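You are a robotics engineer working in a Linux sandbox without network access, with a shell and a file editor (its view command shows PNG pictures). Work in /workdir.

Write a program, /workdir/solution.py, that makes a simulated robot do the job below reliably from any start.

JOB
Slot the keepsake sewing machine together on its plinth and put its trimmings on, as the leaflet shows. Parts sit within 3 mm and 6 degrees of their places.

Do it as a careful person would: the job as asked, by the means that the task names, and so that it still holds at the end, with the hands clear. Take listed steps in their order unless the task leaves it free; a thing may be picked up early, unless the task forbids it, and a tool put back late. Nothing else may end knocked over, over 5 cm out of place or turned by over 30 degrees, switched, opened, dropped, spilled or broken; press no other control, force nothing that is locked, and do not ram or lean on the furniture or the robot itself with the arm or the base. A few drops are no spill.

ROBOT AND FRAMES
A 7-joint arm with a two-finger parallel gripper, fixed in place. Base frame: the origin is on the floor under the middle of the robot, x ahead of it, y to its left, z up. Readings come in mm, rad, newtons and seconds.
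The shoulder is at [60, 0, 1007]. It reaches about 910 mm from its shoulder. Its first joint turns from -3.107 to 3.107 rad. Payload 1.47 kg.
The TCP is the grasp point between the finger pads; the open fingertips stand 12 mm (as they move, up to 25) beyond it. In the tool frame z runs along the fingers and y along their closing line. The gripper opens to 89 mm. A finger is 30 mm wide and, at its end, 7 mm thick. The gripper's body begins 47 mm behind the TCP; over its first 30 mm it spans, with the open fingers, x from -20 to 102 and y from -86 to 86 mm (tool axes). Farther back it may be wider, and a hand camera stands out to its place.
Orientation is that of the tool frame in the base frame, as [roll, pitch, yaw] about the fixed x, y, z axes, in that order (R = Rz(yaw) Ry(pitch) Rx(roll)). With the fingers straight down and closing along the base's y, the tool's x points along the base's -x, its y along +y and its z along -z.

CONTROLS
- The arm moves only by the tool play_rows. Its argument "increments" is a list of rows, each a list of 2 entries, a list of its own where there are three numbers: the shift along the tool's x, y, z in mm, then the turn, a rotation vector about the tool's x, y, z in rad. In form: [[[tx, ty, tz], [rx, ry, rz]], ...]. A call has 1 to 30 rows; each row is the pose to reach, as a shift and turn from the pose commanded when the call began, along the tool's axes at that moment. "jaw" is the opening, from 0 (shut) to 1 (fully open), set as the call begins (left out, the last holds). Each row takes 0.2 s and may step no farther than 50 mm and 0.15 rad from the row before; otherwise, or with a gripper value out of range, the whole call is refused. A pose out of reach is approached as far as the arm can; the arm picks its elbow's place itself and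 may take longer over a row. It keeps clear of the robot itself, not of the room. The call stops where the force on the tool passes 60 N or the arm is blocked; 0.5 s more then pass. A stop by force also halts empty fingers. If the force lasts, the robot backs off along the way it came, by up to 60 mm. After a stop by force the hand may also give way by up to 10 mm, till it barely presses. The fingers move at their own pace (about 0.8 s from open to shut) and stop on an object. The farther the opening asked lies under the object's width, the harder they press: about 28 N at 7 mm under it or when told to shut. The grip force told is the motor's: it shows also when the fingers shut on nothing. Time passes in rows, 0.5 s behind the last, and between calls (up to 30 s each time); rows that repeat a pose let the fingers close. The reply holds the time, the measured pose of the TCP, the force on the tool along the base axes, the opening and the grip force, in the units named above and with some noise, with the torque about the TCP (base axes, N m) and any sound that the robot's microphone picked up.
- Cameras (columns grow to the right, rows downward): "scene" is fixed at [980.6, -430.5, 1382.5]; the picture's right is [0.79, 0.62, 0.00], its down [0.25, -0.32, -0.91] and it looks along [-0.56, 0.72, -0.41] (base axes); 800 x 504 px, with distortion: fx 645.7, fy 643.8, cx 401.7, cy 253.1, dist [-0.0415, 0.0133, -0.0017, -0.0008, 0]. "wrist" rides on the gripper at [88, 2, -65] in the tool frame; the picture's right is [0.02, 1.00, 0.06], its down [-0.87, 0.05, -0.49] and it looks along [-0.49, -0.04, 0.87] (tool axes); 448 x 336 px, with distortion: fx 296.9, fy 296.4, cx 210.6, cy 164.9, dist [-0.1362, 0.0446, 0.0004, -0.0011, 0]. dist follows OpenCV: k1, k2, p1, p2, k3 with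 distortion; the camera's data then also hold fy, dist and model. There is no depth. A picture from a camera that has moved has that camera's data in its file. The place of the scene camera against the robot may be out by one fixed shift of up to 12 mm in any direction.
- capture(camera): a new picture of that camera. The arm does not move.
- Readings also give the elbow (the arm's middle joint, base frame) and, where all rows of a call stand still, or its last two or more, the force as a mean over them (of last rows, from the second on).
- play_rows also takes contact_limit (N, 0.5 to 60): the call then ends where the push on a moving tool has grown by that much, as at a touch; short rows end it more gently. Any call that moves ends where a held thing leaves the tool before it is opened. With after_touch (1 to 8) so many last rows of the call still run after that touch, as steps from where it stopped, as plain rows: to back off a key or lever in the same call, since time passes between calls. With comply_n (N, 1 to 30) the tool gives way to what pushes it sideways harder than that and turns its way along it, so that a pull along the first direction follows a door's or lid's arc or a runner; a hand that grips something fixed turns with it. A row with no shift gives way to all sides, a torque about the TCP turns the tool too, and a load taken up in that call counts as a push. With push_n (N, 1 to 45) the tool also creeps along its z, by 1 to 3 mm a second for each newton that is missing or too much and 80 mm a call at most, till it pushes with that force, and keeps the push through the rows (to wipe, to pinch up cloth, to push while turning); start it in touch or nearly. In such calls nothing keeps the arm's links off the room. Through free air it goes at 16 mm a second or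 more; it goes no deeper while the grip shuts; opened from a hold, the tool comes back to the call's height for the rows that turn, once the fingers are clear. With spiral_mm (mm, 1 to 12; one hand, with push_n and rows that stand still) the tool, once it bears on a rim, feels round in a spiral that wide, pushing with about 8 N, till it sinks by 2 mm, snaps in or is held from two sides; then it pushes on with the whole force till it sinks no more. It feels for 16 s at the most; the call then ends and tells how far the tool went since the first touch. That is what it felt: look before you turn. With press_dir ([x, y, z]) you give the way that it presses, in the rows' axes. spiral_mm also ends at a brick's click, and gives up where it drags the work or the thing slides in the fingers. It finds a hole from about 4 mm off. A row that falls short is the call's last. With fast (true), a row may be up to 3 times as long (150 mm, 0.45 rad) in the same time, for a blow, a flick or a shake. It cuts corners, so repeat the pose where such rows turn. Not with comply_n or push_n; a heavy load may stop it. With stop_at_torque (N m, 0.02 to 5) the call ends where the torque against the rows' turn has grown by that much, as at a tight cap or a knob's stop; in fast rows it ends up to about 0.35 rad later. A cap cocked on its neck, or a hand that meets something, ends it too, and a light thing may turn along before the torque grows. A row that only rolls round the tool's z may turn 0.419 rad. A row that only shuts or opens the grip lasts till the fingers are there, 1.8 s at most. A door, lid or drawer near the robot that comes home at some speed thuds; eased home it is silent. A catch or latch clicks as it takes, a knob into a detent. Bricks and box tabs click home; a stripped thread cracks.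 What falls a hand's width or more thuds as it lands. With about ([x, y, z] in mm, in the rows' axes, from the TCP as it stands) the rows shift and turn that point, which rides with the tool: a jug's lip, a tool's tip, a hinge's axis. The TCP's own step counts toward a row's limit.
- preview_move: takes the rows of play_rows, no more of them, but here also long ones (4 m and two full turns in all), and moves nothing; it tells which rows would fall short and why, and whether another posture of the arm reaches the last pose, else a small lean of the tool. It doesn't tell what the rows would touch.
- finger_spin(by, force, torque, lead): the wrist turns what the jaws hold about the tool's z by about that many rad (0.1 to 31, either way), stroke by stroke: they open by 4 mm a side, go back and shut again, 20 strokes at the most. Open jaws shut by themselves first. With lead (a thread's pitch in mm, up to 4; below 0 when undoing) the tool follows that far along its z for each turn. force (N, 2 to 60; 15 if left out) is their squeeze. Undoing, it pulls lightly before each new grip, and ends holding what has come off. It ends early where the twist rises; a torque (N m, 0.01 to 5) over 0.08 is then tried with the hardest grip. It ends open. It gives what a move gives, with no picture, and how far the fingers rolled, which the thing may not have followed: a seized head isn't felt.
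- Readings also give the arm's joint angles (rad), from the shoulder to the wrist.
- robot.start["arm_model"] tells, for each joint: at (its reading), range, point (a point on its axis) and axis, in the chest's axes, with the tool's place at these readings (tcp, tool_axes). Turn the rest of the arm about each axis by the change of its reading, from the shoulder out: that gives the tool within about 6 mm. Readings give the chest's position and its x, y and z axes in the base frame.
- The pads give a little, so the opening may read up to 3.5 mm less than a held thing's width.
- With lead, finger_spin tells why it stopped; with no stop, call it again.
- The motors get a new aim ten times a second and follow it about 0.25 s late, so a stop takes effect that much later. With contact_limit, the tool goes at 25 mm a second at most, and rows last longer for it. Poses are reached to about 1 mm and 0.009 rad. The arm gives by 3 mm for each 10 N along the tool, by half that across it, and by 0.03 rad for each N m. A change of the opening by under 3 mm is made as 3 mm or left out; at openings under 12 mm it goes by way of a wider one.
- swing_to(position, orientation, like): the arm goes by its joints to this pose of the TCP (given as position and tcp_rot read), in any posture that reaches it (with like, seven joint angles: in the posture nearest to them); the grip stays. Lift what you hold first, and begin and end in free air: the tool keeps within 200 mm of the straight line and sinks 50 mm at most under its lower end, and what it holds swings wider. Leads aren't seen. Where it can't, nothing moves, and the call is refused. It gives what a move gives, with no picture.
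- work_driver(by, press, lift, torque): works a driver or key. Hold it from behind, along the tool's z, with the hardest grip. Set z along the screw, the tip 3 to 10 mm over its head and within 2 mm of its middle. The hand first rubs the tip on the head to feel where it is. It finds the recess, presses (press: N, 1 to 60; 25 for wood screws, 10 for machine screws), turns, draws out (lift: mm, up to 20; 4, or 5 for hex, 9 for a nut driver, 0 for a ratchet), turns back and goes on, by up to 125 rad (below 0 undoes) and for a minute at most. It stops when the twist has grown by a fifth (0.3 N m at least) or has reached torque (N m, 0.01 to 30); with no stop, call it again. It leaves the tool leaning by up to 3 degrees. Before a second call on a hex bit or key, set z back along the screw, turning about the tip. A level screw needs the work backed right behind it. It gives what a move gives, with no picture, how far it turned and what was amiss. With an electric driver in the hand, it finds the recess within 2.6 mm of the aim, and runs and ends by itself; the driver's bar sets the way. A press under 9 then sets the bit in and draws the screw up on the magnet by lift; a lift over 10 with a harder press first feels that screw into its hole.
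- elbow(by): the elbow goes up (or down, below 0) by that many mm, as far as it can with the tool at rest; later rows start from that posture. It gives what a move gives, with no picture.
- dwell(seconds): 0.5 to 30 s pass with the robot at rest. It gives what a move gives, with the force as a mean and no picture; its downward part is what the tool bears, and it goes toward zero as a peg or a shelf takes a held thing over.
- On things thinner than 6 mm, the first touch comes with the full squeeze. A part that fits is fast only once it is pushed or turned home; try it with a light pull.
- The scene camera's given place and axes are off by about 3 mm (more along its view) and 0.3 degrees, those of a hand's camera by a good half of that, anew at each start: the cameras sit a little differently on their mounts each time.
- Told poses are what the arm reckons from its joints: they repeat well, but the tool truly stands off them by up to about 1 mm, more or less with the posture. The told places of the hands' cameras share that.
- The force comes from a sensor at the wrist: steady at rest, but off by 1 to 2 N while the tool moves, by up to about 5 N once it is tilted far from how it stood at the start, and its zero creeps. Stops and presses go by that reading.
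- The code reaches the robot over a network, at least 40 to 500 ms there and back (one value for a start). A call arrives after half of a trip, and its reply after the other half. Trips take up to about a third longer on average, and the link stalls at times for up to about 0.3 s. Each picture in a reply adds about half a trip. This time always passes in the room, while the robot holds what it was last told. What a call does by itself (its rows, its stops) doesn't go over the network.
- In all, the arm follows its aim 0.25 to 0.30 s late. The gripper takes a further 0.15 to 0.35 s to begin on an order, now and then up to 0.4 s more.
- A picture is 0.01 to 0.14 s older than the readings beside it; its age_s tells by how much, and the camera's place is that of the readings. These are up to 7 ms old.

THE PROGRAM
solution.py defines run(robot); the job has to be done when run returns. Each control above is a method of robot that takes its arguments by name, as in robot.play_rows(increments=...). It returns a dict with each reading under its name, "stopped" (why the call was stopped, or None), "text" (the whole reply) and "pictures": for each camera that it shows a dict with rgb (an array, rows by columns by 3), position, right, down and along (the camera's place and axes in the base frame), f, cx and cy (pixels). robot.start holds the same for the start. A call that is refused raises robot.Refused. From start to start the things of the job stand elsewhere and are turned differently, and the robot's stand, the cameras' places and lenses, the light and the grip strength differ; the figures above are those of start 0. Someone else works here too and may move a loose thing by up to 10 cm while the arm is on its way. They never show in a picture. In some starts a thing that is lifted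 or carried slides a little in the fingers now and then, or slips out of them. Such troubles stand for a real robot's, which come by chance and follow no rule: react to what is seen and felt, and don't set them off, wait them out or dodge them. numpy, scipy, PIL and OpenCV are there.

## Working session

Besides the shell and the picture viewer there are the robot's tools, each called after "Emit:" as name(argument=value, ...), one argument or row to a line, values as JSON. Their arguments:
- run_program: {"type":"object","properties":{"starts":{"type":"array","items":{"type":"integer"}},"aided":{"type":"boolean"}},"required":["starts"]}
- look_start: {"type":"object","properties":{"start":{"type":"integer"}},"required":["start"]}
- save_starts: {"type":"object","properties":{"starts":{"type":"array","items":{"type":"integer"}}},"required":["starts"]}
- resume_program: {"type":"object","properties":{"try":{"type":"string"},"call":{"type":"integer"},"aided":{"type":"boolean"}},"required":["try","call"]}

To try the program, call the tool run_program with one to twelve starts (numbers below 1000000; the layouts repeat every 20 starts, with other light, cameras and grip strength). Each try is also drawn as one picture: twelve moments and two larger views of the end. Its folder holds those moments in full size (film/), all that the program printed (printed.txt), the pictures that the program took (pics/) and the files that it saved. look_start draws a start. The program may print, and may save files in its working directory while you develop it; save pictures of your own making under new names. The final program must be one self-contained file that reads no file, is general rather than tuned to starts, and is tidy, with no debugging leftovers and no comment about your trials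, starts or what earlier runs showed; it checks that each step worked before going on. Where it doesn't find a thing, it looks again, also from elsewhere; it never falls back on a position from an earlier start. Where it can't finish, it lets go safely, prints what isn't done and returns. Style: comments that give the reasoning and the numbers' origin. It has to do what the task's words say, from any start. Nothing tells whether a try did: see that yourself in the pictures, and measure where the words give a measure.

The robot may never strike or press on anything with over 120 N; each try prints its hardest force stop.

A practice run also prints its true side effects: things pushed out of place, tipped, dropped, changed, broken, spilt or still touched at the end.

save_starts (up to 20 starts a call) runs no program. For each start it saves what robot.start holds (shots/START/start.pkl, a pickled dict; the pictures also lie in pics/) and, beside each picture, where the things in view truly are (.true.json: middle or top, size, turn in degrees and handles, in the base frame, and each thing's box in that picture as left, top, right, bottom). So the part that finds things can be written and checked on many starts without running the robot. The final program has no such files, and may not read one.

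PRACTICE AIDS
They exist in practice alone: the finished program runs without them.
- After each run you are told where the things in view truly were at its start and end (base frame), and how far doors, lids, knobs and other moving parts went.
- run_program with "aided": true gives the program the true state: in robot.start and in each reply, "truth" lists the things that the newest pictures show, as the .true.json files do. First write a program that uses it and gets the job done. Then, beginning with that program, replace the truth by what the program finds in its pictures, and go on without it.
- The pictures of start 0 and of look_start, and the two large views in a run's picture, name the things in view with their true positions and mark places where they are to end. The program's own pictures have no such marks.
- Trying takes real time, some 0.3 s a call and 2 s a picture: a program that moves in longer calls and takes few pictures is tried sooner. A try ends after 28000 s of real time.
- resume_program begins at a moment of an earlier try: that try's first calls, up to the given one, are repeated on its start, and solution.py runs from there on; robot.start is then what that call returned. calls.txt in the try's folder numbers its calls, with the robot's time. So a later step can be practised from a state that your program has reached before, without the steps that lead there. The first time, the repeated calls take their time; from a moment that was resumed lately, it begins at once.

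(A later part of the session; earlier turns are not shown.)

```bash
    def track_machine(self, views):
        """The plinth is loose and gives way a little at each part; False if it is not there."""
        twins, others = [body.at(body.pose) for body in self.machine], self.things(*self.machine)
        refine(twins, views, others, (5, 5, 0.02, 0, 0, 0.1), reach=10)
        there = support(twins, views, others) > FOUND
        if there:
            self.move_machine(twins[0].pose)
        return there

    def move_machine(self, place):
        motion = place @ inv(self.plinth.pose)
        for body in self.machine:
            body.pose = motion @ body.pose

    def find_machine(self, views):
        """Look for the plinth and what is on it, as one thing, round where it was."""
        plinth, others = self.plinth, self.things(*self.machine)
        solids = PLINTH + [solid.moved(upright(*part.seat)) for part in self.machine[1:] for solid in part.solids]
        whole = Body("machine", solids, plinth.pose, plinth.scale)
        spots = blobs(plinth, views, others, plinth.middle, 250, [plinth.pose[2, 3]], 1)
        spots = [spot + (x, y, 0) for spot in spots for x in (-20, 20) for y in (-20, 20)]
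        found, share = search(whole, views, others, spots, ONE_WAY, FLAT, self.level)
        if share < FOUND:
            raise Setback("the plinth is nowhere to be seen")
        self.move_machine(found.pose)

    def take_stock(self):
        """After a surprise: look over the whole table again.  Returns the pictures."""
        views = self.sweep(self.arm.bearing(self.plinth.middle), (-0.45, 0, 0.45), 2.0 * np.sign(-self.arm.state["joint angles"][6]))
        views += self.look_round(self.plinth, 2, 330)
        if not self.track_machine(views):
            self.find_machine(views)
        for thing in self.things(self.leaflet, *self.machine):
            if not self.track(thing, views):
                thing.pose = None
        return views

    def hunt(self, part, views):
        """Find a part that may lie anywhere and anyhow: first from afar, then from close by."""
        others = self.things()
        spots = blobs(part, views, others, self.plinth.middle, 480, self.level + np.arange(5, 130, 12), 12)
        for _ in range(4):
            guess, _ = search(part, views, others, spots, lying(part), FREE)
            if guess is None:
                break
            spot = spots[norm(spots - guess.middle, axis=1).argmin()]
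            part.pose = guess.pose            # to be kept clear of meanwhile
            close = self.look_round(part, 3, 170 + part.radius)
            part.pose = None
            near = [guess.middle, *blobs(part, close, others, spot, 60, self.level + np.arange(5, 130, 8), 1)]
            found, share = max(search(part, close, others, near, lying(part), FREE),
                               search(part, close, others, near[-1:], leaning(part), FREE), key=lambda fit: fit[1])
            if share > FOUND:
                part.pose = self.rested(found)
                return
            spots = spots[norm(spots[:, :2] - spot[:2], axis=1) > 25]
        raise Setback(f"the {part.name} is nowhere to be seen")

E
cat > src/50_job.py <<'E'
# ------------------------------------------------------------- choosing a grip

# Where on the pads a pinch may lie: across them, back from their tip, and what that costs in mm of
# clearance.  A flat part on the table is only reached by the tip or, leaning, by a corner.
CONTACTS = [(0, 7, 0), (0, 4, 0.6), (9, 6, 0.6), (-9, 6, 0.6), (0, 1.4, 2), (13, 1.9, 2.5), (-13, 1.9, 2.5)]
MOST_LEAN = 1.0           # beyond this the hand's body meets the table
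BACK_OFF = upright(z=-40)     # the straight run along the fingers before a grip and after letting go

Grip = namedtuple("Grip", "cost pose width opening")      # pose: the closed hand's, in the part's frame
Target = namedtuple("Target", "base poses entry")         # poses of the part, in the frame of the base


def grips_of(part):
    """The ways to hold a part, cheapest first."""
    grips = []
    for rank, pinch in enumerate(part.kind.pinches):
        width = pinch.width * part.scale
        for flip, lean, (across, back, cost), (play, tight) in itertools.product(
                (0,) if part.round else (0, np.pi), np.arange(-15, 17) * np.pi / 16, CONTACTS, ((10, 0), (6, 0.5))):
            hand = hand_pose(part.scale * np.array([pinch.x, 0, pinch.z]), pinch.way + flip, lean)
            # Under 12 mm the jaws get to an opening by way of a wider one.
            if width + play > 12.5:
                grips.append(Grip(rank + cost + tight + 2 * abs(lean), hand @ upright(-across, 0, back - fingertip(width)), width, round(width + play)))
    return sorted(grips, key=lambda grip: grip.cost)


class Planner:
    """Rates hand poses among the things as they stand now, in mm of clearance less penalties."""

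    def __init__(self, bench, part):
        self.arm, self.level, self.part, self.others = bench.arm, bench.level, part, bench.things(part)

    def room(self, hand, gap, things):
        """Clearance up to 4 mm; away from the fingertips, where the model is rougher, more is asked for."""
        skin = self.arm.skin(gap)
        points, doubt = apply(hand, skin), np.clip((fingertip(gap) - skin[:, 2]) / 30, 1, 2.5)
        room = min(4, ((points[:, 2] - self.level) / doubt).min())
        for thing in things:
            near = norm(points - thing.middle, axis=1) < thing.radius + 10
            if room > 0 and near.any():
                room = min(room, (thing.distance(points[near]) / doubt[near]).min())
        return room

    def rate(self, place, grip, entry, to_beat):
        """How good the grip is with the part at that place; -inf if it is impossible or no better than `to_beat`."""
        hand, closed = place @ grip.pose, round(grip.width)
        if np.pi - tilt_of(hand) > MOST_LEAN:
            return -np.inf
        score = 4
        for step, gap in [(hand @ upright(z=-back), grip.opening) for back in (0, 20, 40)] + [
                (hand, closed), (raised(hand, entry + 8), closed), (raised(hand, 60), closed), (raised(hand @ BACK_OFF, 40), grip.opening)]:
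            score = min(score, self.room(step, gap, self.others))
            if score <= max(0, to_beat):
                return -np.inf
        skin, eye = self.part.at(place).skin(6), (hand @ BACK_OFF @ self.arm.mount)[:3, 3]
        hidden = np.any([thing.hides(skin, eye, -0.3) for thing in self.others], axis=0).mean()
        return score - 2 * max(0, hidden - 0.3) - max(self.arm.strain(hand), self.arm.strain(raised(hand @ BACK_OFF, 30)))

    def best_place(self, places, grip, entry, to_beat, heading):
        """The best of the places for this grip, with a small liking for a hand that stays near `heading`."""
        best = (-np.inf, None)
        turns = [0.15 * abs(wrap(yaw_of(place @ grip.pose) - heading)) for place in places]
        for i in np.argsort(turns):
            score = self.rate(places[i], grip, entry, max(to_beat, best[0]) + turns[i]) - turns[i]
            if score > best[0]:
                best = (score, places[i])
        return best

    def transfer(self, target):
        """The grip that suits best both where the part lies and at the target: (grip, the part's pose for it), or None."""
        part, alone = self.part, self.part.at(np.eye(4))
        if part.round and tilt_of(part.pose) > 0.1:          # count its spin from where its y axis is level
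            part.pose = part.pose @ upright(yaw=np.arctan2(part.pose[2, 1], part.pose[2, 0]))
        sources = [part.pose @ twin for twin in part.kind.twins]
        goals = [target.base.pose @ place for place in target.poses]
        best, plan = -np.inf, None
        for grip in grips_of(part):
            if 3.7 - grip.cost < best:
                break
            if not all(min((place @ grip.pose)[2, 2] for place in places) < -np.cos(MOST_LEAN) for places in (sources, goals)):
                continue
            if alone.distance(apply(grip.pose, self.arm.skin(grip.opening))).min() < 1.5:
                continue
            there, goal = self.best_place(goals, grip, target.entry, best + grip.cost, yaw_of(self.arm.pose))
            if goal is not None:
                here, source = self.best_place(sources, grip, 12, best + grip.cost, yaw_of(goal @ grip.pose))
                if min(here, there) - grip.cost > best:
                    best, plan = min(here, there) - grip.cost, (grip, source)
        return plan


# --------------------------------------------------------------------- the job

class Job:
    def __init__(self, robot):
        self.bench = Bench(robot)
        self.arm = self.bench.arm
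        self.held = None          # pose of the part in the hand, in the tool frame

    def seat(self, part):
        plinth = self.bench.plinth
        return Target(plinth, [inv(plinth.pose) @ plinth.frame(*part.seat) @ twin for twin in part.kind.twins], part.entry)

    def stopovers(self, part):
        """Places from which a badly lying part can be taken anew, the most upright first."""
        bench = self.bench
        if slots := bench.free_slots(part):
            yield Target(bench.stand, [inv(bench.stand.pose) @ place for place in slots], 12)
        # Set down on its edge at a lesser tilt, a part drops onto its foot; a plate drops flat.
        tilts = (np.pi / 2, 1.0) if part.kind.slots else (0, 0.5, np.pi / 2) if part.round else (0, 0.5, 0.8, 1.1)
        spot = bench.free_spot(part)
        for tilt in tilts:
            turns = [(0, tilt, 0)] if part.round else [(tilt, 0, 0), (-tilt, 0, 0)]
            tilted = [part.at(yaw @ pose(turn=turn) @ way) for yaw in ANY_WAY[::2] for turn in turns for way in TWO_WAYS]
            yield Target(spot, [pose(-np.r_[twin.middle[:2], twin.lowest]) @ twin.pose for twin in tilted], 0)

    def pick(self, part, grip):
        arm, bench = self.arm, self.bench
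        # One picture from beside the part, since a plate is edge on from above, and one from just over it.
        ready = part.pose @ grip.pose @ BACK_OFF
        bench.travel(ready @ upright(0, 50 * np.sign(ready[:3, 1] @ (arm.shoulder - ready[:3, 3])), -30))
        views = [bench.look()]
        arm.set_gap(grip.opening)
        bench.travel(ready)
        arm.go([ready], 15)
        views.append(bench.look())
        seen = views[1].sees(part.skin(6), bench.things(part)).mean() > 0.5
        if not bench.track(part, views) or seen and support([part], views[1:], bench.things(part)) < FOUND / 2:
            raise Setback(f"the {part.name} is not where it was")
        hand = part.pose @ grip.pose
        arm.go([hand @ upright(z=-28)], 8)
        if arm.feel(hand, 5) and norm(arm.pose[:3, 3] - hand[:3, 3]) > 2.5:
            raise Setback(f"the fingers met something beside the {part.name}")
        arm.set_gap(0)
        # The pads give, so the opening may read up to 3.5 mm short.
        if not max(2, grip.width - 4) < arm.gap < grip.width + 2.5:
            raise Setback(f"the fingers missed the {part.name}")
        # Closing squares the part to the pads and centres it between them.
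        held = inv(arm.pose) @ part.pose
        self.held = about((0, 0, 18), np.cross((held @ grip.pose)[:3, 1], (0, 1, 0))) @ held
        self.held[1, 3] -= apply(self.held @ grip.pose, (0, 0, 18))[1]
        arm.go([raised(arm.pose, 16)], 5)

    def check_hold(self, part, views):
        """See whether the part has slid or turned between the pads, and how far."""
        hand, others = self.arm.pose, self.bench.things(part)
        part.pose, axes = hand @ self.held, hand[:3, :3]
        steady, share = best_fit([part.at(part.pose)], views, others, (0.05, 0.05, 0.05, 0, 0.001, 0), axes=axes, reach=3)
        shifts = np.array(list(itertools.product(np.arange(-14, 15, 2), [0], np.arange(-8, 25, 2)))) @ axes.T
        turned = [part.at(hand @ about((0, 0, 15), (0, angle, 0)) @ self.held) for angle in np.arange(-0.3, 0.31, 0.05)]
        guesses = sorted((best_shift(twin, views, shifts, 2) for twin in turned), key=lambda guess: -guess[0])
        slid, better = best_fit([part.at(part.pose)] + [guess for _, guess in guesses[:4]], views, others, (2, 0.05, 2, 0, 0.03, 0), axes=axes)
        if better > max(FOUND, 1.15 * share + 0.03):
            part.pose, self.held = slid.pose, inv(hand) @ slid.pose

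    def bring(self, part, grip, target):
        """Carry the part to just over the target; returns the pose that it is to have there, in the base's frame."""
        arm, bench, base = self.arm, self.bench, target.base
        for _ in range(3):
            part.pose = arm.pose @ self.held
            goals = [base.pose @ place for place in target.poses]
            _, goal = Planner(bench, part).best_place(goals, grip, target.entry, -np.inf, yaw_of(arm.pose))
            if goal is None:
                break
            place = inv(base.pose) @ goal
            bench.travel(raised(goal, target.entry + 25) @ inv(self.held), part)
            views = [bench.look()]
            self.check_hold(part, views + [bench.look("scene")])
            if base is bench.plinth and not bench.track_machine(views):
                bench.find_machine(views + [bench.look("scene")])
            elif base is bench.stand:
                bench.track(base, views)
            if norm((base.pose @ place - goal)[:3, 3]) < 5:
                arm.go([raised(base.pose @ place, target.entry + 7) @ inv(self.held)], 8)
                views.append(bench.look())
                self.check_hold(part, views[1:])
                if base is bench.plinth:
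                    bench.track_machine(views)
                return place
        raise Setback(f"there is no room to put the {part.name} down")

    def insert(self, part, target, place):
        """Lower the part by feel; where it bears too early, try again a little to each side."""
        arm = self.arm
        for aside in [(0, 0), (0, 0), (1.5, 0), (-1.5, 0), (0, 1.5), (0, -1.5), (3, 0), (-3, 0)]:
            home = target.base.pose @ place @ inv(self.held)
            home[:3, 3] += apply(upright(yaw=yaw_of(home)), (*aside, 0))
            arm.go([raised(home, target.entry + 3)], 3)
            arm.feel(raised(home, -2), 4)
            # Once it has entered, a firm push takes it home; the arm gives by 3 mm for each 10 N.
            if arm.pose[2, 3] - home[2, 3] < target.entry - 3:
                arm.feel(raised(home, -5), 12)
            if arm.pose[2, 3] - home[2, 3] < 1.5 or not target.entry:
                return
            arm.go([raised(home, target.entry + 7)], 4)
            views = [self.bench.look()]
            self.check_hold(part, views + [self.bench.look("scene")])
            self.bench.track_machine(views)
        raise Setback(f"the {part.name} does not go in")

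    def let_go(self, opening):
        self.held = None
        self.arm.set_gap(opening)
        self.arm.go([self.arm.pose @ BACK_OFF], 8)

    def sits(self, part, views):
        """Whether the pictures show the part in its place, well within the 3 mm and 6 degrees that are allowed."""
        bench = self.bench
        part.pose = bench.plinth.frame(*part.seat)
        bench.track_machine(views)
        part.pose = bench.plinth.frame(*part.seat)
        found, share = best_fit([part.at(raised(part.pose, height)) for height in (0, 4, 8)], views, bench.things(part),
                                (0.1, 0.1, 1, 0.003, 0.003, 0.003))
        return share > FOUND and norm(found.middle - part.middle) < 2.2 and tilt_of(found.pose) < 0.07

    def move_part(self, part):
        """One go at a part: to its seat if a grip allows, else to a stopover.  True if it then sits."""
        bench, planner, seat = self.bench, Planner(self.bench, part), self.seat(part)
        for target in itertools.chain([seat], self.stopovers(part)):
            if plan := planner.transfer(target):
                break
        else:
            raise Setback(f"no grip reaches the {part.name}")
        grip, part.pose = plan
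        self.pick(part, grip)
        place = self.bring(part, grip, target)
        self.insert(part, target, place)
        part.pose = target.base.pose @ place
        self.let_go(grip.opening)
        if target is seat and (self.sits(part, [bench.look()]) or self.sits(part, bench.look_round(part, 2))):
            return True
        if target is seat or not bench.track(part, bench.look_round(part, 2)):
            raise Setback(f"the {part.name} did not stay as it was put")
        return False

    def fit(self, part):
        bench, surprised = self.bench, part.pose is None
        for _ in range(7):
            try:
                if surprised:
                    views, surprised = bench.take_stock(), False
                    if part.pose is None:
                        bench.hunt(part, views)
                if self.move_part(part):
                    bench.machine.append(part)
                    return
            except Setback as setback:
                print(f"Looking again: {setback}.")
                surprised = True
                self.let_go(max(14, self.arm.gap + 6))
        raise Setback(f"the {part.name} could not be put in its place")


def run(robot):
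    job = Job(robot)
    bench = job.bench
    try:
        bench.survey()
        for part in bench.parts:
            job.fit(part)
    except Setback as setback:
        missing = [part.name for part in bench.parts if part not in bench.machine]
        print(f"Stopped: {setback}.  Not done: {', '.join(missing)}.")
    bench.travel(job.arm.home)
E
python - <<'E'
p='src/30_arm.py'; s=open(p).read()
a=s.index('    @staticmethod\n    def course')
s=s[:a]+'''    @staticmethod
    def course(start, target, step, turn=None, turn_step=0.12):
        """Evenly spaced poses that end at the target."""
        if turn is None:
            turn = wrap(yaw_of(target) - yaw_of(start))
        rest = turn_of(inv(upright(yaw=turn) @ start) @ target)
        shift = target[:3, 3] - start[:3, 3]
        count = int(max(norm(shift) / step, (abs(turn) + norm(rest)) / turn_step)) + 1
        poses = []
        for share in np.arange(1, count + 1) / count:
            poses.append(upright(yaw=turn * share) @ start @ pose(turn=rest * share))
            poses[-1][:3, 3] = start[:3, 3] + shift * share
        return poses

    def play(self, poses, **options):
        """Go through the poses; returns why the robot stopped, or None.

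        Rows are reckoned from the measured pose, so each move takes out the lag that the last one left.
        """
        for first in range(0, len(poses), 24):       # 24 rows turn by less than half a turn
            steps = [inv(self.pose) @ place for place in poses[first:first + 24]]
            try:
                self.state = self.robot.play_rows(increments=[[step[:3, 3].tolist(), turn_of(step).tolist()] for step in steps], **options)
            except self.robot.Refused as refusal:
                return str(refusal)
            if self.state["stopped"]:
                return self.state["stopped"]
        return None

    def go(self, stations, step):
        """Move through free air by way of the stations, `step` mm a row."""
        fine = [place for start, end in zip([self.pose, *stations], stations) for place in self.course(start, end, step / 8, None, 0.02)]
        rows = [self.pose]
        for place, following in zip(fine, fine[1:]):
            ahead = inv(rows[-1]) @ following
            if norm(ahead[:3, 3]) > step or norm(turn_of(ahead)) > 0.125:
                rows.append(place)
        if stopped := self.play(rows[1:] + fine[-1:]):
            raise Setback(stopped)
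        if norm(self.pose[:3, 3] - stations[-1][:3, 3]) > 6:
            raise Setback("the arm fell short")

    def feel(self, target, force):
        """Move slowly till the push has grown by `force`; True if it did."""
        stopped = self.play(self.course(self.pose, target, 2.5), contact_limit=force)
        if stopped and "force" not in stopped:
            raise Setback(stopped)
        return bool(stopped)

    def settle(self):
        """The arm creeps on by a millimetre after a move, which a picture's age would turn into an error."""
        self.state = self.robot.dwell(seconds=0.5)

    def lift_elbow(self):
        """The arm lets its elbow wander sideways as the hand turns, till the first joint runs out."""
        if abs(self.state["joint angles"][2]) > 0.6:
            self.state = self.robot.elbow(by=200)

    def set_gap(self, gap):
        self.play([self.pose], jaw=float(np.clip(gap / WIDEST, 0, 1)))

'''
s=s.replace('STILL = [[0, 0, 0], [0, 0, 0]]\n','')
s=s.replace('''        self.mount = inv''','''        self.home = self.pose
        self.mount = inv''')
open(p,'w').write(s)
p='src/25_sight.py'; s=open(p).read()
s=s.replace('''def support(body, views, others):
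    """The share of the body's visible''','''def support(bodies, views, others):
    """The share of the bodies' visible''').replace("Matches(view, [body], others, 2)","Matches(view, bodies, others, 2)")
open(p,'w').write(s)
p='src/27_search.py'; s=open(p).read()
s=s.replace("support(guess, views","support([guess], views")
open(p,'w').write(s)
p='src/40_bench.py'; s=open(p).read()
s=s.replace('''    def hunt(self''','''    def free_spot(self, part):
        """A bare, roomy place on the table near the part."""
        points, bare = self.bare
        bare = bare.copy()
        for thing in self.things(part):
            for height in (8, 40):
                bare[bare] = thing.distance(points[bare] + height * UP) > 2
        room = ndimage.distance_transform_edt(bare) * CELL
        reach = norm(points[..., :2] - self.arm.shoulder[:2], axis=2)
        merit = np.minimum(room, part.radius + 45) - 0.05 * norm(points - part.middle, axis=2) - 0.5 * np.maximum(reach - 620, 0)
        return Body("table", REST, pose(points.reshape(-1, 3)[merit.argmax()]))

    def hunt(self''')
s=s.replace('''        self.find_loose(views)

''','''        self.find_loose(views)
        points = grid((*plinth.middle[:2], self.level), 400)
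        self.bare = points, ndimage.binary_fill_holes(overhead(views, "table", points)[0].max(axis=0) > 0.7)

''').replace("        self.leaflet = None\n","        self.leaflet = self.bare = None\n")
open(p,'w').write(s)
E
sed -i "s/STEPS\[5\]\[1\]/KINDS['yellow spool'].solids/; s/STEPS\[6\]\[1\]/KINDS['purple spool'].solids/" dev/lib.py
cat > dev/harness.py <<'E'

# ===== development harness (not part of the final program) =====
import pickle, time, traceback, types
_f=open('dbg.txt','w'); _log=[]; _truth={}; _t0=time.time(); _run=run; _job=[]; _events=[]
np.set_printoptions(precision=2,suppress=True,linewidth=200)
def dbg(*a): print(*a,file=_f,flush=True)
_KEY={'side':'machine side','yellow spool':'yellow mini','purple spool':'purple mini','rest':'grey rest','leaflet':'keepsake'}
class _Robot:
    def __init__(s,r): s.r=r; s.start=r.start; s.Refused=r.Refused; s.last=r.start; _log.append(('start',r.start))
    def __getattr__(s,n):
        def call(**k):
            rep=getattr(s.r,n)(**k)
            if n=='capture': _log.append(('p%d'%len(_log),{**s.last,**rep}))
            else:
                s.last=rep
                odd=[l for l in rep['text'].split('\n') if l.startswith(('heard','out of reach'))]
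                if odd or rep['stopped'] and 'as was asked' not in rep['stopped']: dbg('     !',n,odd,rep['stopped'],'z=%.0f'%rep['position'][2])
            return rep
        return call
def _err(b,back=1):
    ts=[t for _,r in _log[-back:] for t in r.get('truth',[]) if _KEY.get(b.name,b.name) in t['name']]
    if b.pose is None: return 'NONE'
    if not ts: return '@%s t%.0f'%(b.middle.round(),np.degrees(tilt_of(b.pose)))
    t=min(ts[::-1],key=lambda t:norm(t['centre']-b.middle)); return 'err%s t%.0f/%d'%((b.middle-t['centre']).round(1),np.degrees(tilt_of(b.pose)),t['tilt'])
def _snap(tag,**k):
    b=_job[0].bench
    _events.append(dict(tag=tag,n=len(_log),level=b.level,scale=b.plinth.scale,fix={n:c.fix for n,c in b.cameras.items()},held=_job[0].held,state={k:v for k,v in b.arm.state.items() if k!='pictures'},
        poses=[t.pose for t in [b.plinth,b.stand,b.rest]+b.parts],leaflet=b.leaflet and (b.leaflet.pose,b.leaflet.high[0]*2),built=[b.parts.index(p) for p in b.machine[1:]],**k))
def _wrap(cls,name,after=None):
    old=getattr(cls,name)
    def new(s,*a,**k):
        b=_job[0].bench; t=time.time()
        _snap(name,args=[b.parts.index(x) if isinstance(x,Part) and x in b.parts else [v.n for v in x] if isinstance(x,list) and x and isinstance(x[0],View) else tuple(x) if isinstance(x,Grip) else None for x in a])
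        e=len(_events)-1; r=old(s,*a,**k)
        if after: dbg('  [e%d p%d] %s'%(e,len(_log)-1,name),*after(s,r,*a),*(['(%.0fs)'%(time.time()-t)] if time.time()-t>8 else []))
        return r
    setattr(cls,name,new)
_view=Bench.view
def _v(s,*a): v=_view(s,*a); v.n=len(_log)-1; return v
Bench.view=_v
_sup=[]; _support=support; _best=best_fit; _fits=[]
def support(*a): r=_support(*a); _sup.append(round(float(r),2)); return r
def best_fit(*a,**k): r=_best(*a,**k); _fits.append((r[0],round(float(r[1]),2))); return r
def _rel(a,b): d=b@inv(a); return np.r_[(b-a)[:3,3],np.degrees(turn_of(d))].round(1)
_wrap(Bench,'survey',lambda s,r:['level %.1f scale %.3f'%(s.level,s.plinth.scale),[f[1] for f in _fits]]+['\n      %s %s'%(b.name,_err(b,99)) for b in [s.plinth,s.stand,s.rest]+s.parts])
_wrap(Bench,'track',lambda s,r,t,v:[t.name,r,_fits[-1][1],_err(t,len(v))])
_wrap(Bench,'track_machine',lambda s,r,v:[r,_sup[-1],_rel(_events[-1]['poses'][0],s.plinth.pose)[[0,1,2,5]],_err(s.plinth,len(v))])
_wrap(Bench,'find_machine',lambda s,r,v:[_fits[-1][1],_err(s.plinth,len(v))])
_wrap(Bench,'hunt',lambda s,r,p,v:[p.name,[f[1] for f in _fits[-3:]],_err(p,3)])
_wrap(Planner,'transfer',lambda s,r,t:[s.part.name,'->',t.base.name]+([None] if r is None else ['cost %.1f w%.0f open%d lean %.2f room %.1f'%(r[0].cost,r[0].width,r[0].opening,np.pi-tilt_of(r[1]@r[0].pose),s.room(r[1]@r[0].pose,r[0].opening,s.others))]))
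_wrap(Job,'pick',lambda s,r,p,g:['gap',s.arm.gap])
_wrap(Job,'check_hold',lambda s,r,p,v:['SLID' if _events[-1]['held'] is not s.held else '',[f[1] for f in _fits[-2:]],_rel(_events[-1]['held'],inv(s.arm.pose)@_fits[-1][0].pose)[[0,1,2,4]],_err(p,len(v))])
_wrap(Job,'sits',lambda s,r,p,v:[r,_fits[-1][1],_rel(p.pose,_fits[-1][0].pose),_err(p,len(v))])
_ins=Job.insert; _feel=Arm.feel; _home=[None]
def _insert(s,part,target,place):
    _home[0]=lambda:(target.base.pose@place@inv(s.held))[2,3]
    try: return _ins(s,part,target,place)
    finally: _home[0]=None
Job.insert=_insert
def _f2(s,t,force):
    r=_feel(s,t,force)
    if _home[0] or r: dbg('     feel',force,r,'left %.1f'%(s.pose[2,3]-(_home[0]() if _home[0] else t[2,3])),s.state['ft_force'])
    return r
Arm.feel=_f2
_fit=Job.fit
def _fit2(s,p): dbg('==',p.name,'t=%.0f real=%.0f'%(s.arm.state['time_s'],time.time()-_t0),np.round(s.arm.state['joint angles'],1)); return _fit(s,p)
Job.fit=_fit2
def _sb(s,*a): Exception.__init__(s,*a); dbg('  SETBACK',*a)
Setback.__init__=_sb
_init=Job.__init__
def _i(s,r): _job.append(s); _init(s,r)
Job.__init__=_i
def run(robot):
    r=_Robot(robot)
    try:
        _run(r)
        b=_job[0].bench; dbg('END t=%.0f real=%.0f built %d'%(b.arm.state['time_s'],time.time()-_t0,len(b.machine)-1))
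    except Exception: dbg('CRASH',traceback.format_exc()); raise
    finally: pickle.dump(_log,open('log.pkl','wb')); pickle.dump(_events,open('events.pkl','wb'))
E
cat > dev/build.sh <<'E'
#!/bin/bash
# build.sh [extra files]: joins the sources into solution.py
cd /workdir; python - "$@" <<'P'
import glob,sys
open('solution.py','w').write('\n\n\n'.join(open(p).read().strip('\n') for p in sorted(glob.glob('src/*.py'))+sys.argv[1:])+'\n')
P
cd /tmp && python -c "import sys; sys.path.insert(0,'/workdir'); import solution" && wc -l /workdir/solution.py
E
chmod +x dev/build.sh; dev/build.sh dev/harness.py
cat > dev/surv1.py <<'E'
from lib import *
# replay the survey on logged pictures
_bf=best_fit; fits=[]
def best_fit(*a,**k): r=_bf(*a,**k); fits.append(round(float(r[1]),2)); return r
for r in (sorted(glob.glob('/workdir/runs/010_*')))[int(sys.argv[1])::2]:
    log=load(r); b=Bench(FakeRobot(log[0][1])); it=iter(log[1:]); t=time.time(); fits.clear()
    def look(name='wrist'):
        n,rep=next(it); b.arm.state=rep; return b.view(name,rep['pictures'][name])
    b.look=look; b.arm.go=lambda *a:None; b.arm.lift_elbow=lambda:None
    b.survey(); T=[t for _,rep in log for t in rep['truth']]
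    K={'side':'machine side','yellow spool':'yellow mini','purple spool':'purple mini'}
    print(r[-2:],fits,'%.0fs'%(time.time()-t),rel(np.eye(4),b.cameras['scene'].fix))
    print('  ',[(x.name[:4],None if x.pose is None else round(float(min(norm(t['centre']-x.middle) for t in T if K.get(x.name,x.name) in t['name'])),1)) for x in [b.plinth,b.stand,b.rest]+b.parts])
    job=Job(b.robot); job.bench=b; job.arm=b.arm
    for p in b.parts:
        t=time.time(); P=Planner(b,p); pl=P.transfer(job.seat(p))
        if pl:
            g=pl[0]; sc,goal=P.best_place([b.plinth.pose@x for x in job.seat(p).poses],g,p.entry,-np.inf,0)
        print('    ',p.name,pl and 'cost %.1f w%.0f open%d lean %.2f room %.1f %.1f'%(g.cost,g.width,g.opening,np.pi-tilt_of(pl[1]@g.pose),P.room(pl[1]@g.pose,g.opening,P.others),P.room(goal@g.pose,g.opening,P.others)),'%.0fs'%(time.time()-t),flush=True)
        p.pose=b.plinth.frame(*p.seat)
E
cd dev;  export OMP_NUM_THREADS=1 OPENBLAS_NUM_THREADS=1; timeout 550 python surv1.py 0 > o0.txt 2>&1 & timeout 550 python surv1.py 1 > o1.txt 2>&1; wait; cat o0.txt o1.txt
```

```text
1514 /workdir/solution.py
26 [] 21s [-6.49 -5.08  2.88 -0.16  0.09 -0.11]
   [('plin', 2.8), ('part', None), ('rest', 179.3), ('side', None), ('side', None), ('head', None), ('hand', None), ('spoo', 2.2), ('yell', 2.2), ('purp', 2.1), ('thim', 1.7), ('pinc', 1.4), ('hear', None)]
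Traceback (most recent call last):
  File "/workdir/dev/surv1.py", line 16, in <module>
    t=time.time(); P=Planner(b,p); pl=P.transfer(job.seat(p))
                                      ~~~~~~~~~~^^^^^^^^^^^^^
  File "/workdir/src/50_job.py", line 74, in transfer
    sources = [part.pose @ twin for twin in part.kind.twins]
               ~~~~~~~~~~^~~~~~
ValueError: matmul: Input operand 0 does not have enough dimensions (has 0, gufunc core with signature (n?,k),(k,m?)->(n?,m?) requires 1)
27 [] 18s [ 2.2  -2.84 -5.19  0.08 -0.15  0.01]
   [('plin', 0.8), ('part', None), ('rest', 1.8), ('side', None), ('side', None), ('head', None), ('hand', None), ('spoo', 1.3), ('yell', 0.7), ('purp', 0.7), ('thim', 1.7), ('pinc', 1.6), ('hear', None)]
Traceback (most recent call last):
  File "/workdir/dev/surv1.py", line 16, in <module>
    t=time.time(); P=Planner(b,p); pl=P.transfer(job.seat(p))
                                      ~~~~~~~~~~^^^^^^^^^^^^^
  File "/workdir/src/50_job.py", line 74, in transfer
    sources = [part.pose @ twin for twin in part.kind.twins]
               ~~~~~~~~~~^~~~~~
ValueError: matmul: Input operand 0 does not have enough dimensions (has 0, gufunc core with signature (n?,k),(k,m?)->(n?,m?) requires 1)
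```

```bash
cd /workdir && wc -l src/* dev/*.py && cat src/10_geometry.py
```

```text
   316 src/10_geometry.py
   108 src/20_kit.py
   204 src/25_sight.py
    95 src/27_search.py
   166 src/30_arm.py
   275 src/40_bench.py
   264 src/50_job.py
   150 dev/aided1.py
    38 dev/base0.py
    19 dev/cal1.py
    16 dev/cal2.py
    22 dev/cal3.py
    34 dev/col1.py
     9 dev/col2.py
    25 dev/col3.py
    23 dev/find1.py
    12 dev/fit1.py
    79 dev/harness.py
    15 dev/lay.py
    37 dev/lib.py
    15 dev/mont.py
    24 dev/rect.py
    32 dev/shape1.py
    12 dev/sum1.py
    20 dev/surv1.py
    18 dev/t_elbow.py
    17 dev/th1.py
  2045 total
"""Assemble the keepsake sewing machine in the order of its leaflet.

The kit is modelled from measured outlines.  Its parts are found by matching
those models to the camera pictures, grips are chosen by their clearance, and
each part is pressed home by feel and then looked at.  Lengths are in mm,
angles in rad, forces in N; poses are 4 x 4 matrices in the base frame.
"""
import copy
import itertools
from collections import namedtuple
from functools import lru_cache

import cv2
import numpy as np
from scipy import ndimage
from scipy.spatial.transform import Rotation

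# ---------------------------------------------------------------------- poses

UP = np.array([0.0, 0.0, 1.0])
inv = np.linalg.inv
norm = np.linalg.norm


def pose(shift=(0, 0, 0), turn=(0, 0, 0)):
    """Pose from a shift and a rotation vector."""
    result = np.eye(4)
    result[:3, :3] = Rotation.from_rotvec(turn).as_matrix()
    result[:3, 3] = shift
    return result


def upright(x=0.0, y=0.0, z=0.0, yaw=0.0):
    return pose((x, y, z), (0, 0, yaw))


def raised(place, height):
    return upright(z=height) @ place


def apply(place, points):
    return np.asarray(points, float) @ place[:3, :3].T + place[:3, 3]


def turn_of(place):
    return Rotation.from_matrix(place[:3, :3]).as_rotvec()


def yaw_of(place):
    """Heading of the x axis; taken with the y axis so that a pitch leaves it alone."""
    x_axis = np.cross(place[:3, 1], UP) * np.sign(place[2, 2] or 1) + 1e-3 * place[:3, 0]
    return np.arctan2(x_axis[1], x_axis[0])


def tilt_of(place):
    return np.arccos(np.clip(place[2, 2], -1, 1))


def about(point, turn):
    """The motion that turns about a point."""
    return pose(point, turn) @ pose(-np.asarray(point))


def wrap(angle):
    return (angle + np.pi) % (2 * np.pi) - np.pi


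def unit(vectors):
    return vectors / np.maximum(norm(vectors, axis=-1, keepdims=True), 1e-9)


FINGERS_DOWN = pose(turn=(np.pi, 0, 0))
ON_EDGE = pose(turn=(np.pi / 2, 0, 0))     # stands an (x, y) outline up in the x-z plane
ACROSS = upright(yaw=np.pi / 2) @ ON_EDGE  # and in the y-z plane
HALF_TURN = upright(yaw=np.pi)


def hand_pose(point, yaw, lean=0.0):
    """Fingers down with the camera towards `yaw`; `lean` > 0 tips the hand to the camera's side."""
    return upright(*point, yaw) @ pose(turn=(0, lean, 0)) @ FINGERS_DOWN


# --------------------------------------------------------------------- solids

def outline(*corners):
    """Polygon from (x, y) corners; (x, y, r) rounds a right-angled corner."""
    points = []
    for i, corner in enumerate(corners):
        here = np.array(corner[:2], float)
        if len(corner) == 2:
            points.append(here)
            continue
        back, on = (unit(np.array(corners[k % len(corners)][:2]) - here) for k in (i - 1, i + 1))
        for a in np.linspace(0, np.pi / 2, 6):
            points.append(here + corner[2] * (back * (1 - np.sin(a)) + on * (1 - np.cos(a))))
    return np.array([p for p, q in zip(points, points[1:] + points[:1]) if norm(p - q) > 1e-6])


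def rectangle(x0, x1, y0, y1, *radius):
    return outline((x0, y0, *radius), (x1, y0, *radius), (x1, y1, *radius), (x0, y1, *radius))


def arc(x, y, radius, start=0.0, end=2 * np.pi * 31 / 32):
    angles = np.linspace(start, end, 32)
    return np.c_[x + radius * np.cos(angles), y + radius * np.sin(angles)]


def walk(polygon, spacing):
    """Evenly spaced points round a closed polygon, and its direction at each."""
    steps = np.roll(polygon, -1, axis=0) - polygon
    ends = np.cumsum(norm(steps, axis=1))
    count = max(6, int(ends[-1] / spacing))
    way = (np.arange(count) + 0.5) * ends[-1] / count
    i = np.searchsorted(ends, way)
    along = unit(steps[i])
    return polygon[i] + steps[i] - along * (ends[i] - way)[:, None], along


class Region:
    """Signed distance to a polygon with holes, from a table."""

    def __init__(self, polygon, holes=()):
        size = np.ptp(polygon, axis=0).max()
        self.cell = max(0.1, size / 600)
        self.low = polygon.min(axis=0) - 12
        shape = ((polygon.max(axis=0) + 12 - self.low) / self.cell).astype(int)
        mask = np.zeros(shape[::-1], np.uint8)
        for value, ring in [(1, polygon)] + [(0, hole) for hole in holes]:
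            cv2.fillPoly(mask, [np.rint((ring - self.low) / self.cell).astype(np.int32)], value)
        outside, inside = (cv2.distanceTransform(m, cv2.DIST_L2, 5) for m in (1 - mask, mask))
        self.table = (outside - inside + mask) * self.cell
        self.last = shape - 1

    def distance(self, x, y):
        i, j = (x - self.low[0]) / self.cell, (y - self.low[1]) / self.cell
        ci, cj = np.clip(i, 0, self.last[0]), np.clip(j, 0, self.last[1])
        near = self.table[(cj + 0.5).astype(int), (ci + 0.5).astype(int)]
        beyond = np.hypot(i - ci, j - cj) * self.cell
        return np.where(beyond > 0, np.sqrt(near ** 2 + beyond * (beyond + 24)), near)


class Solid:
    """A shape in its own frame (`place` within its thing).

    `edges` yields what an eye sees as (points, directions, colour on the left, colour on the
    right), where None stands for whatever lies behind.
    """

    def __init__(self, place, low, high):
        self.place, self.low, self.high = place, np.array(low, float), np.array(high, float)
        self.corners = np.array(list(itertools.product(*zip(low, high))))

    def moved(self, motion):
        twin = copy.copy(self)
        twin.place = motion @ self.place
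        return twin

    def hides(self, points, eye, margin):
        """Which sight lines pass through the solid, grown by the margin."""
        lines = 0.85 * (eye - points) + 1e-9       # they end short of the camera's own housing
        cuts = np.array([self.low - margin - points, self.high + margin - points]) / lines
        enter, leave = np.maximum(cuts.min(axis=0).max(axis=1), 0), np.minimum(cuts.max(axis=0).min(axis=1), 1)
        hidden = enter < leave
        if hidden.any():
            shares = np.linspace(enter[hidden], leave[hidden], 14)[1:-1, :, None]
            hidden[hidden] = self.distance(points[hidden] + shares * lines[hidden]).min(axis=0) < margin
        return hidden


class Slab(Solid):
    """An anticlockwise outline of some thickness, with holes and painted marks."""

    def __init__(self, polygon, thickness, place, face=None, rim=None, holes=(), marks=()):
        self.polygon, self.half = polygon, thickness / 2
        super().__init__(place, (*polygon.min(axis=0), -self.half), (*polygon.max(axis=0), self.half))
        self.face, self.rim = face, rim or face
        self.marks = [(hole, "dark", face) for hole in holes] + list(marks)
        self.region = Region(polygon, holes)

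    def distance(self, points):
        flat = self.region.distance(points[..., 0], points[..., 1])
        deep = np.abs(points[..., 2]) - self.half
        return np.where((flat > 0) & (deep > 0), np.hypot(flat, deep), np.maximum(flat, deep))

    @lru_cache(maxsize=None)
    def rings(self, spacing):
        return [walk(ring, spacing) for ring in [self.polygon] + [mark[0] for mark in self.marks]]

    def edges(self, eye, spacing):
        near = np.sign(eye[2]) or 1.0

        def on_face(points, along, side):
            return np.insert(points, 2, side * self.half, axis=1), np.insert(near * along, 2, 0, axis=1)

        (points, along), *marks = self.rings(spacing)
        rim_seen = np.sum((eye[:2] - points) * along[:, ::-1] * (1, -1), axis=1) > 0
        yield *on_face(points[~rim_seen], along[~rim_seen], near), self.face, None
        yield *on_face(points[rim_seen], -along[rim_seen], near), self.rim, self.face if abs(eye[2]) > 2 * self.half else None
        yield *on_face(points[rim_seen], along[rim_seen], -near), self.rim, None
        # Where the rim turns away from the eye, an edge runs across it.
        sides = np.roll(self.polygon, -1, axis=0) - self.polygon
        facing = (np.sum((eye[:2] - self.polygon) * sides[:, ::-1] * (1, -1), axis=1) > 0).astype(int)
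        change = np.roll(facing, 1) - facing
        for level in (-0.5, 0, 0.5):
            yield np.insert(self.polygon[change != 0], 2, level * self.half, axis=1), np.outer(change[change != 0], UP), self.rim, None
        if abs(eye[2]) > 0.3 * norm(eye):       # marks blur away at a grazing view
            for ring, (_, inner, outer) in zip(marks, self.marks):
                yield *on_face(*ring, near), inner, outer

    @lru_cache(maxsize=None)
    def skin(self, spacing):
        """Points all over the surface."""
        rim = np.vstack([walk(self.polygon, spacing)[0], self.polygon])
        levels = np.linspace(-self.half, self.half, int(2 * self.half / spacing) + 2)
        axes = [np.arange(a + spacing / 2, b, spacing) for a, b in zip(self.low[:2], self.high[:2])]
        face = np.array(list(itertools.product(*axes)))
        face = face[self.region.distance(*face.T) < 0]
        return np.vstack([np.insert(rim, 2, z, axis=1) for z in levels] + [np.insert(face, 2, z, axis=1) for z in levels[[0, -1]]])


class Turned(Solid):
    """A solid of revolution; its profile runs from the foot to the top as (radius, height, colour onward)."""

    def __init__(self, profile, x=0.0, y=0.0):
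        self.profile = np.array([row[:2] for row in profile], float)
        self.colours = [row[2] for row in profile[:-1]]
        radius, heights = self.profile[:, 0].max(), self.profile[:, 1]
        super().__init__(upright(x, y), (-radius, -radius, heights.min()), (radius, radius, heights.max()))
        self.region = Region(np.vstack([self.profile, self.profile[::-1] * (-1, 1)]))

    def distance(self, points):
        return self.region.distance(np.hypot(points[..., 0], points[..., 1]), points[..., 2])

    @staticmethod
    def around(radius, height, angle):
        return np.stack(np.broadcast_arrays(radius * np.cos(angle), radius * np.sin(angle), height), axis=-1)

    def edges(self, eye, spacing):
        reach, heading = np.hypot(*eye[:2]) + 1e-9, np.arctan2(eye[1], eye[0])
        steps = np.diff(self.profile, axis=0)
        normals = unit(steps)[:, ::-1] * (1, -1)
        offsets = normals[:, 1] * eye[2] - np.sum(normals * self.profile[:-1], axis=1)
        for i, colour in enumerate(self.colours):
            # A band faces the eye where normal_r * reach * cos(angle - heading) + offset > 0.
            if abs(offsets[i]) < abs(normals[i, 0]) * reach and norm(steps[i]) > spacing / 2:
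                shares = np.arange(spacing / 2, norm(steps[i]), spacing) / norm(steps[i])
                radii, heights = (self.profile[i] + shares[:, None] * steps[i]).T
                for way in (1, -1):
                    angle = np.full(len(shares), heading + way * np.arccos(-offsets[i] / (normals[i, 0] * reach)))
                    yield self.around(radii, heights, angle), way * self.around(*unit(steps[i]), angle), colour, None
            if i:
                angle = np.linspace(0, 2 * np.pi, max(8, int(2 * np.pi * self.profile[i, 0] / spacing)), endpoint=False)
                points, along = self.around(*self.profile[i], angle), self.around(1, 0, angle + np.pi / 2)
                below, above = (normals[k, 0] * reach * np.cos(angle - heading) + offsets[k] > 0 for k in (i - 1, i))
                yield points[above & ~below], along[above & ~below], colour, None
                yield points[below & ~above], -along[below & ~above], self.colours[i - 1], None
                if colour != self.colours[i - 1] or normals[i] @ normals[i - 1] < 0.6:
                    yield points[above & below], along[above & below], colour, self.colours[i - 1]

    @lru_cache(maxsize=None)
    def skin(self, spacing):
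        radii, heights = np.vstack([walk(self.profile, spacing)[0], self.profile]).T
        return np.vstack([self.around(radii, heights, angle) for angle in np.arange(0, 2 * np.pi, spacing / self.high[0])])


class Body:
    """A thing made of solids, with its pose (None while unknown) and the scale of its model."""

    def __init__(self, name, solids, place=None, scale=1.0, colour=None):
        self.name, self.solids, self.pose, self.scale, self.colour = name, solids, place, scale, colour
        self.round = isinstance(solids[0], Turned)
        corners = np.vstack([apply(solid.place, solid.corners) for solid in solids])
        self.low, self.high = corners.min(axis=0), corners.max(axis=0)

    def at(self, place):
        twin = copy.copy(self)
        twin.pose = place
        return twin

    def point(self, model_points):
        return apply(self.pose, self.scale * np.asarray(model_points, float))

    def frame(self, x, y, z, yaw=0.0):
        return self.pose @ upright(x * self.scale, y * self.scale, z * self.scale, yaw)

    @property
    def middle(self):
        return self.point((self.low + self.high) / 2)

    @property
    def radius(self):
        return self.scale * norm(self.high - self.low) / 2

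    @property
    def lowest(self):
        return self.skin()[:, 2].min()

    def placed(self):
        """Each solid with the map from its own frame to the base frame."""
        scaled = self.pose * (self.scale, self.scale, self.scale, 1)
        return [(solid, scaled @ solid.place) for solid in self.solids]

    def skin(self, spacing=3):
        return np.vstack([apply(place, solid.skin(spacing)) for solid, place in self.placed()])

    def distance(self, points):
        return self.scale * np.min([solid.distance(apply(inv(place), points)) for solid, place in self.placed()], axis=0)

    def hides(self, points, eye, margin):
        hidden = np.zeros(len(points), bool)
        near = norm(np.cross(unit(points - eye), self.middle - eye), axis=1) < self.radius + margin
        if near.any():
            for solid, place in self.placed():
                back = inv(place)
                hidden[near] |= solid.hides(apply(back, points[near]), apply(back, eye), margin)
        return hidden
```

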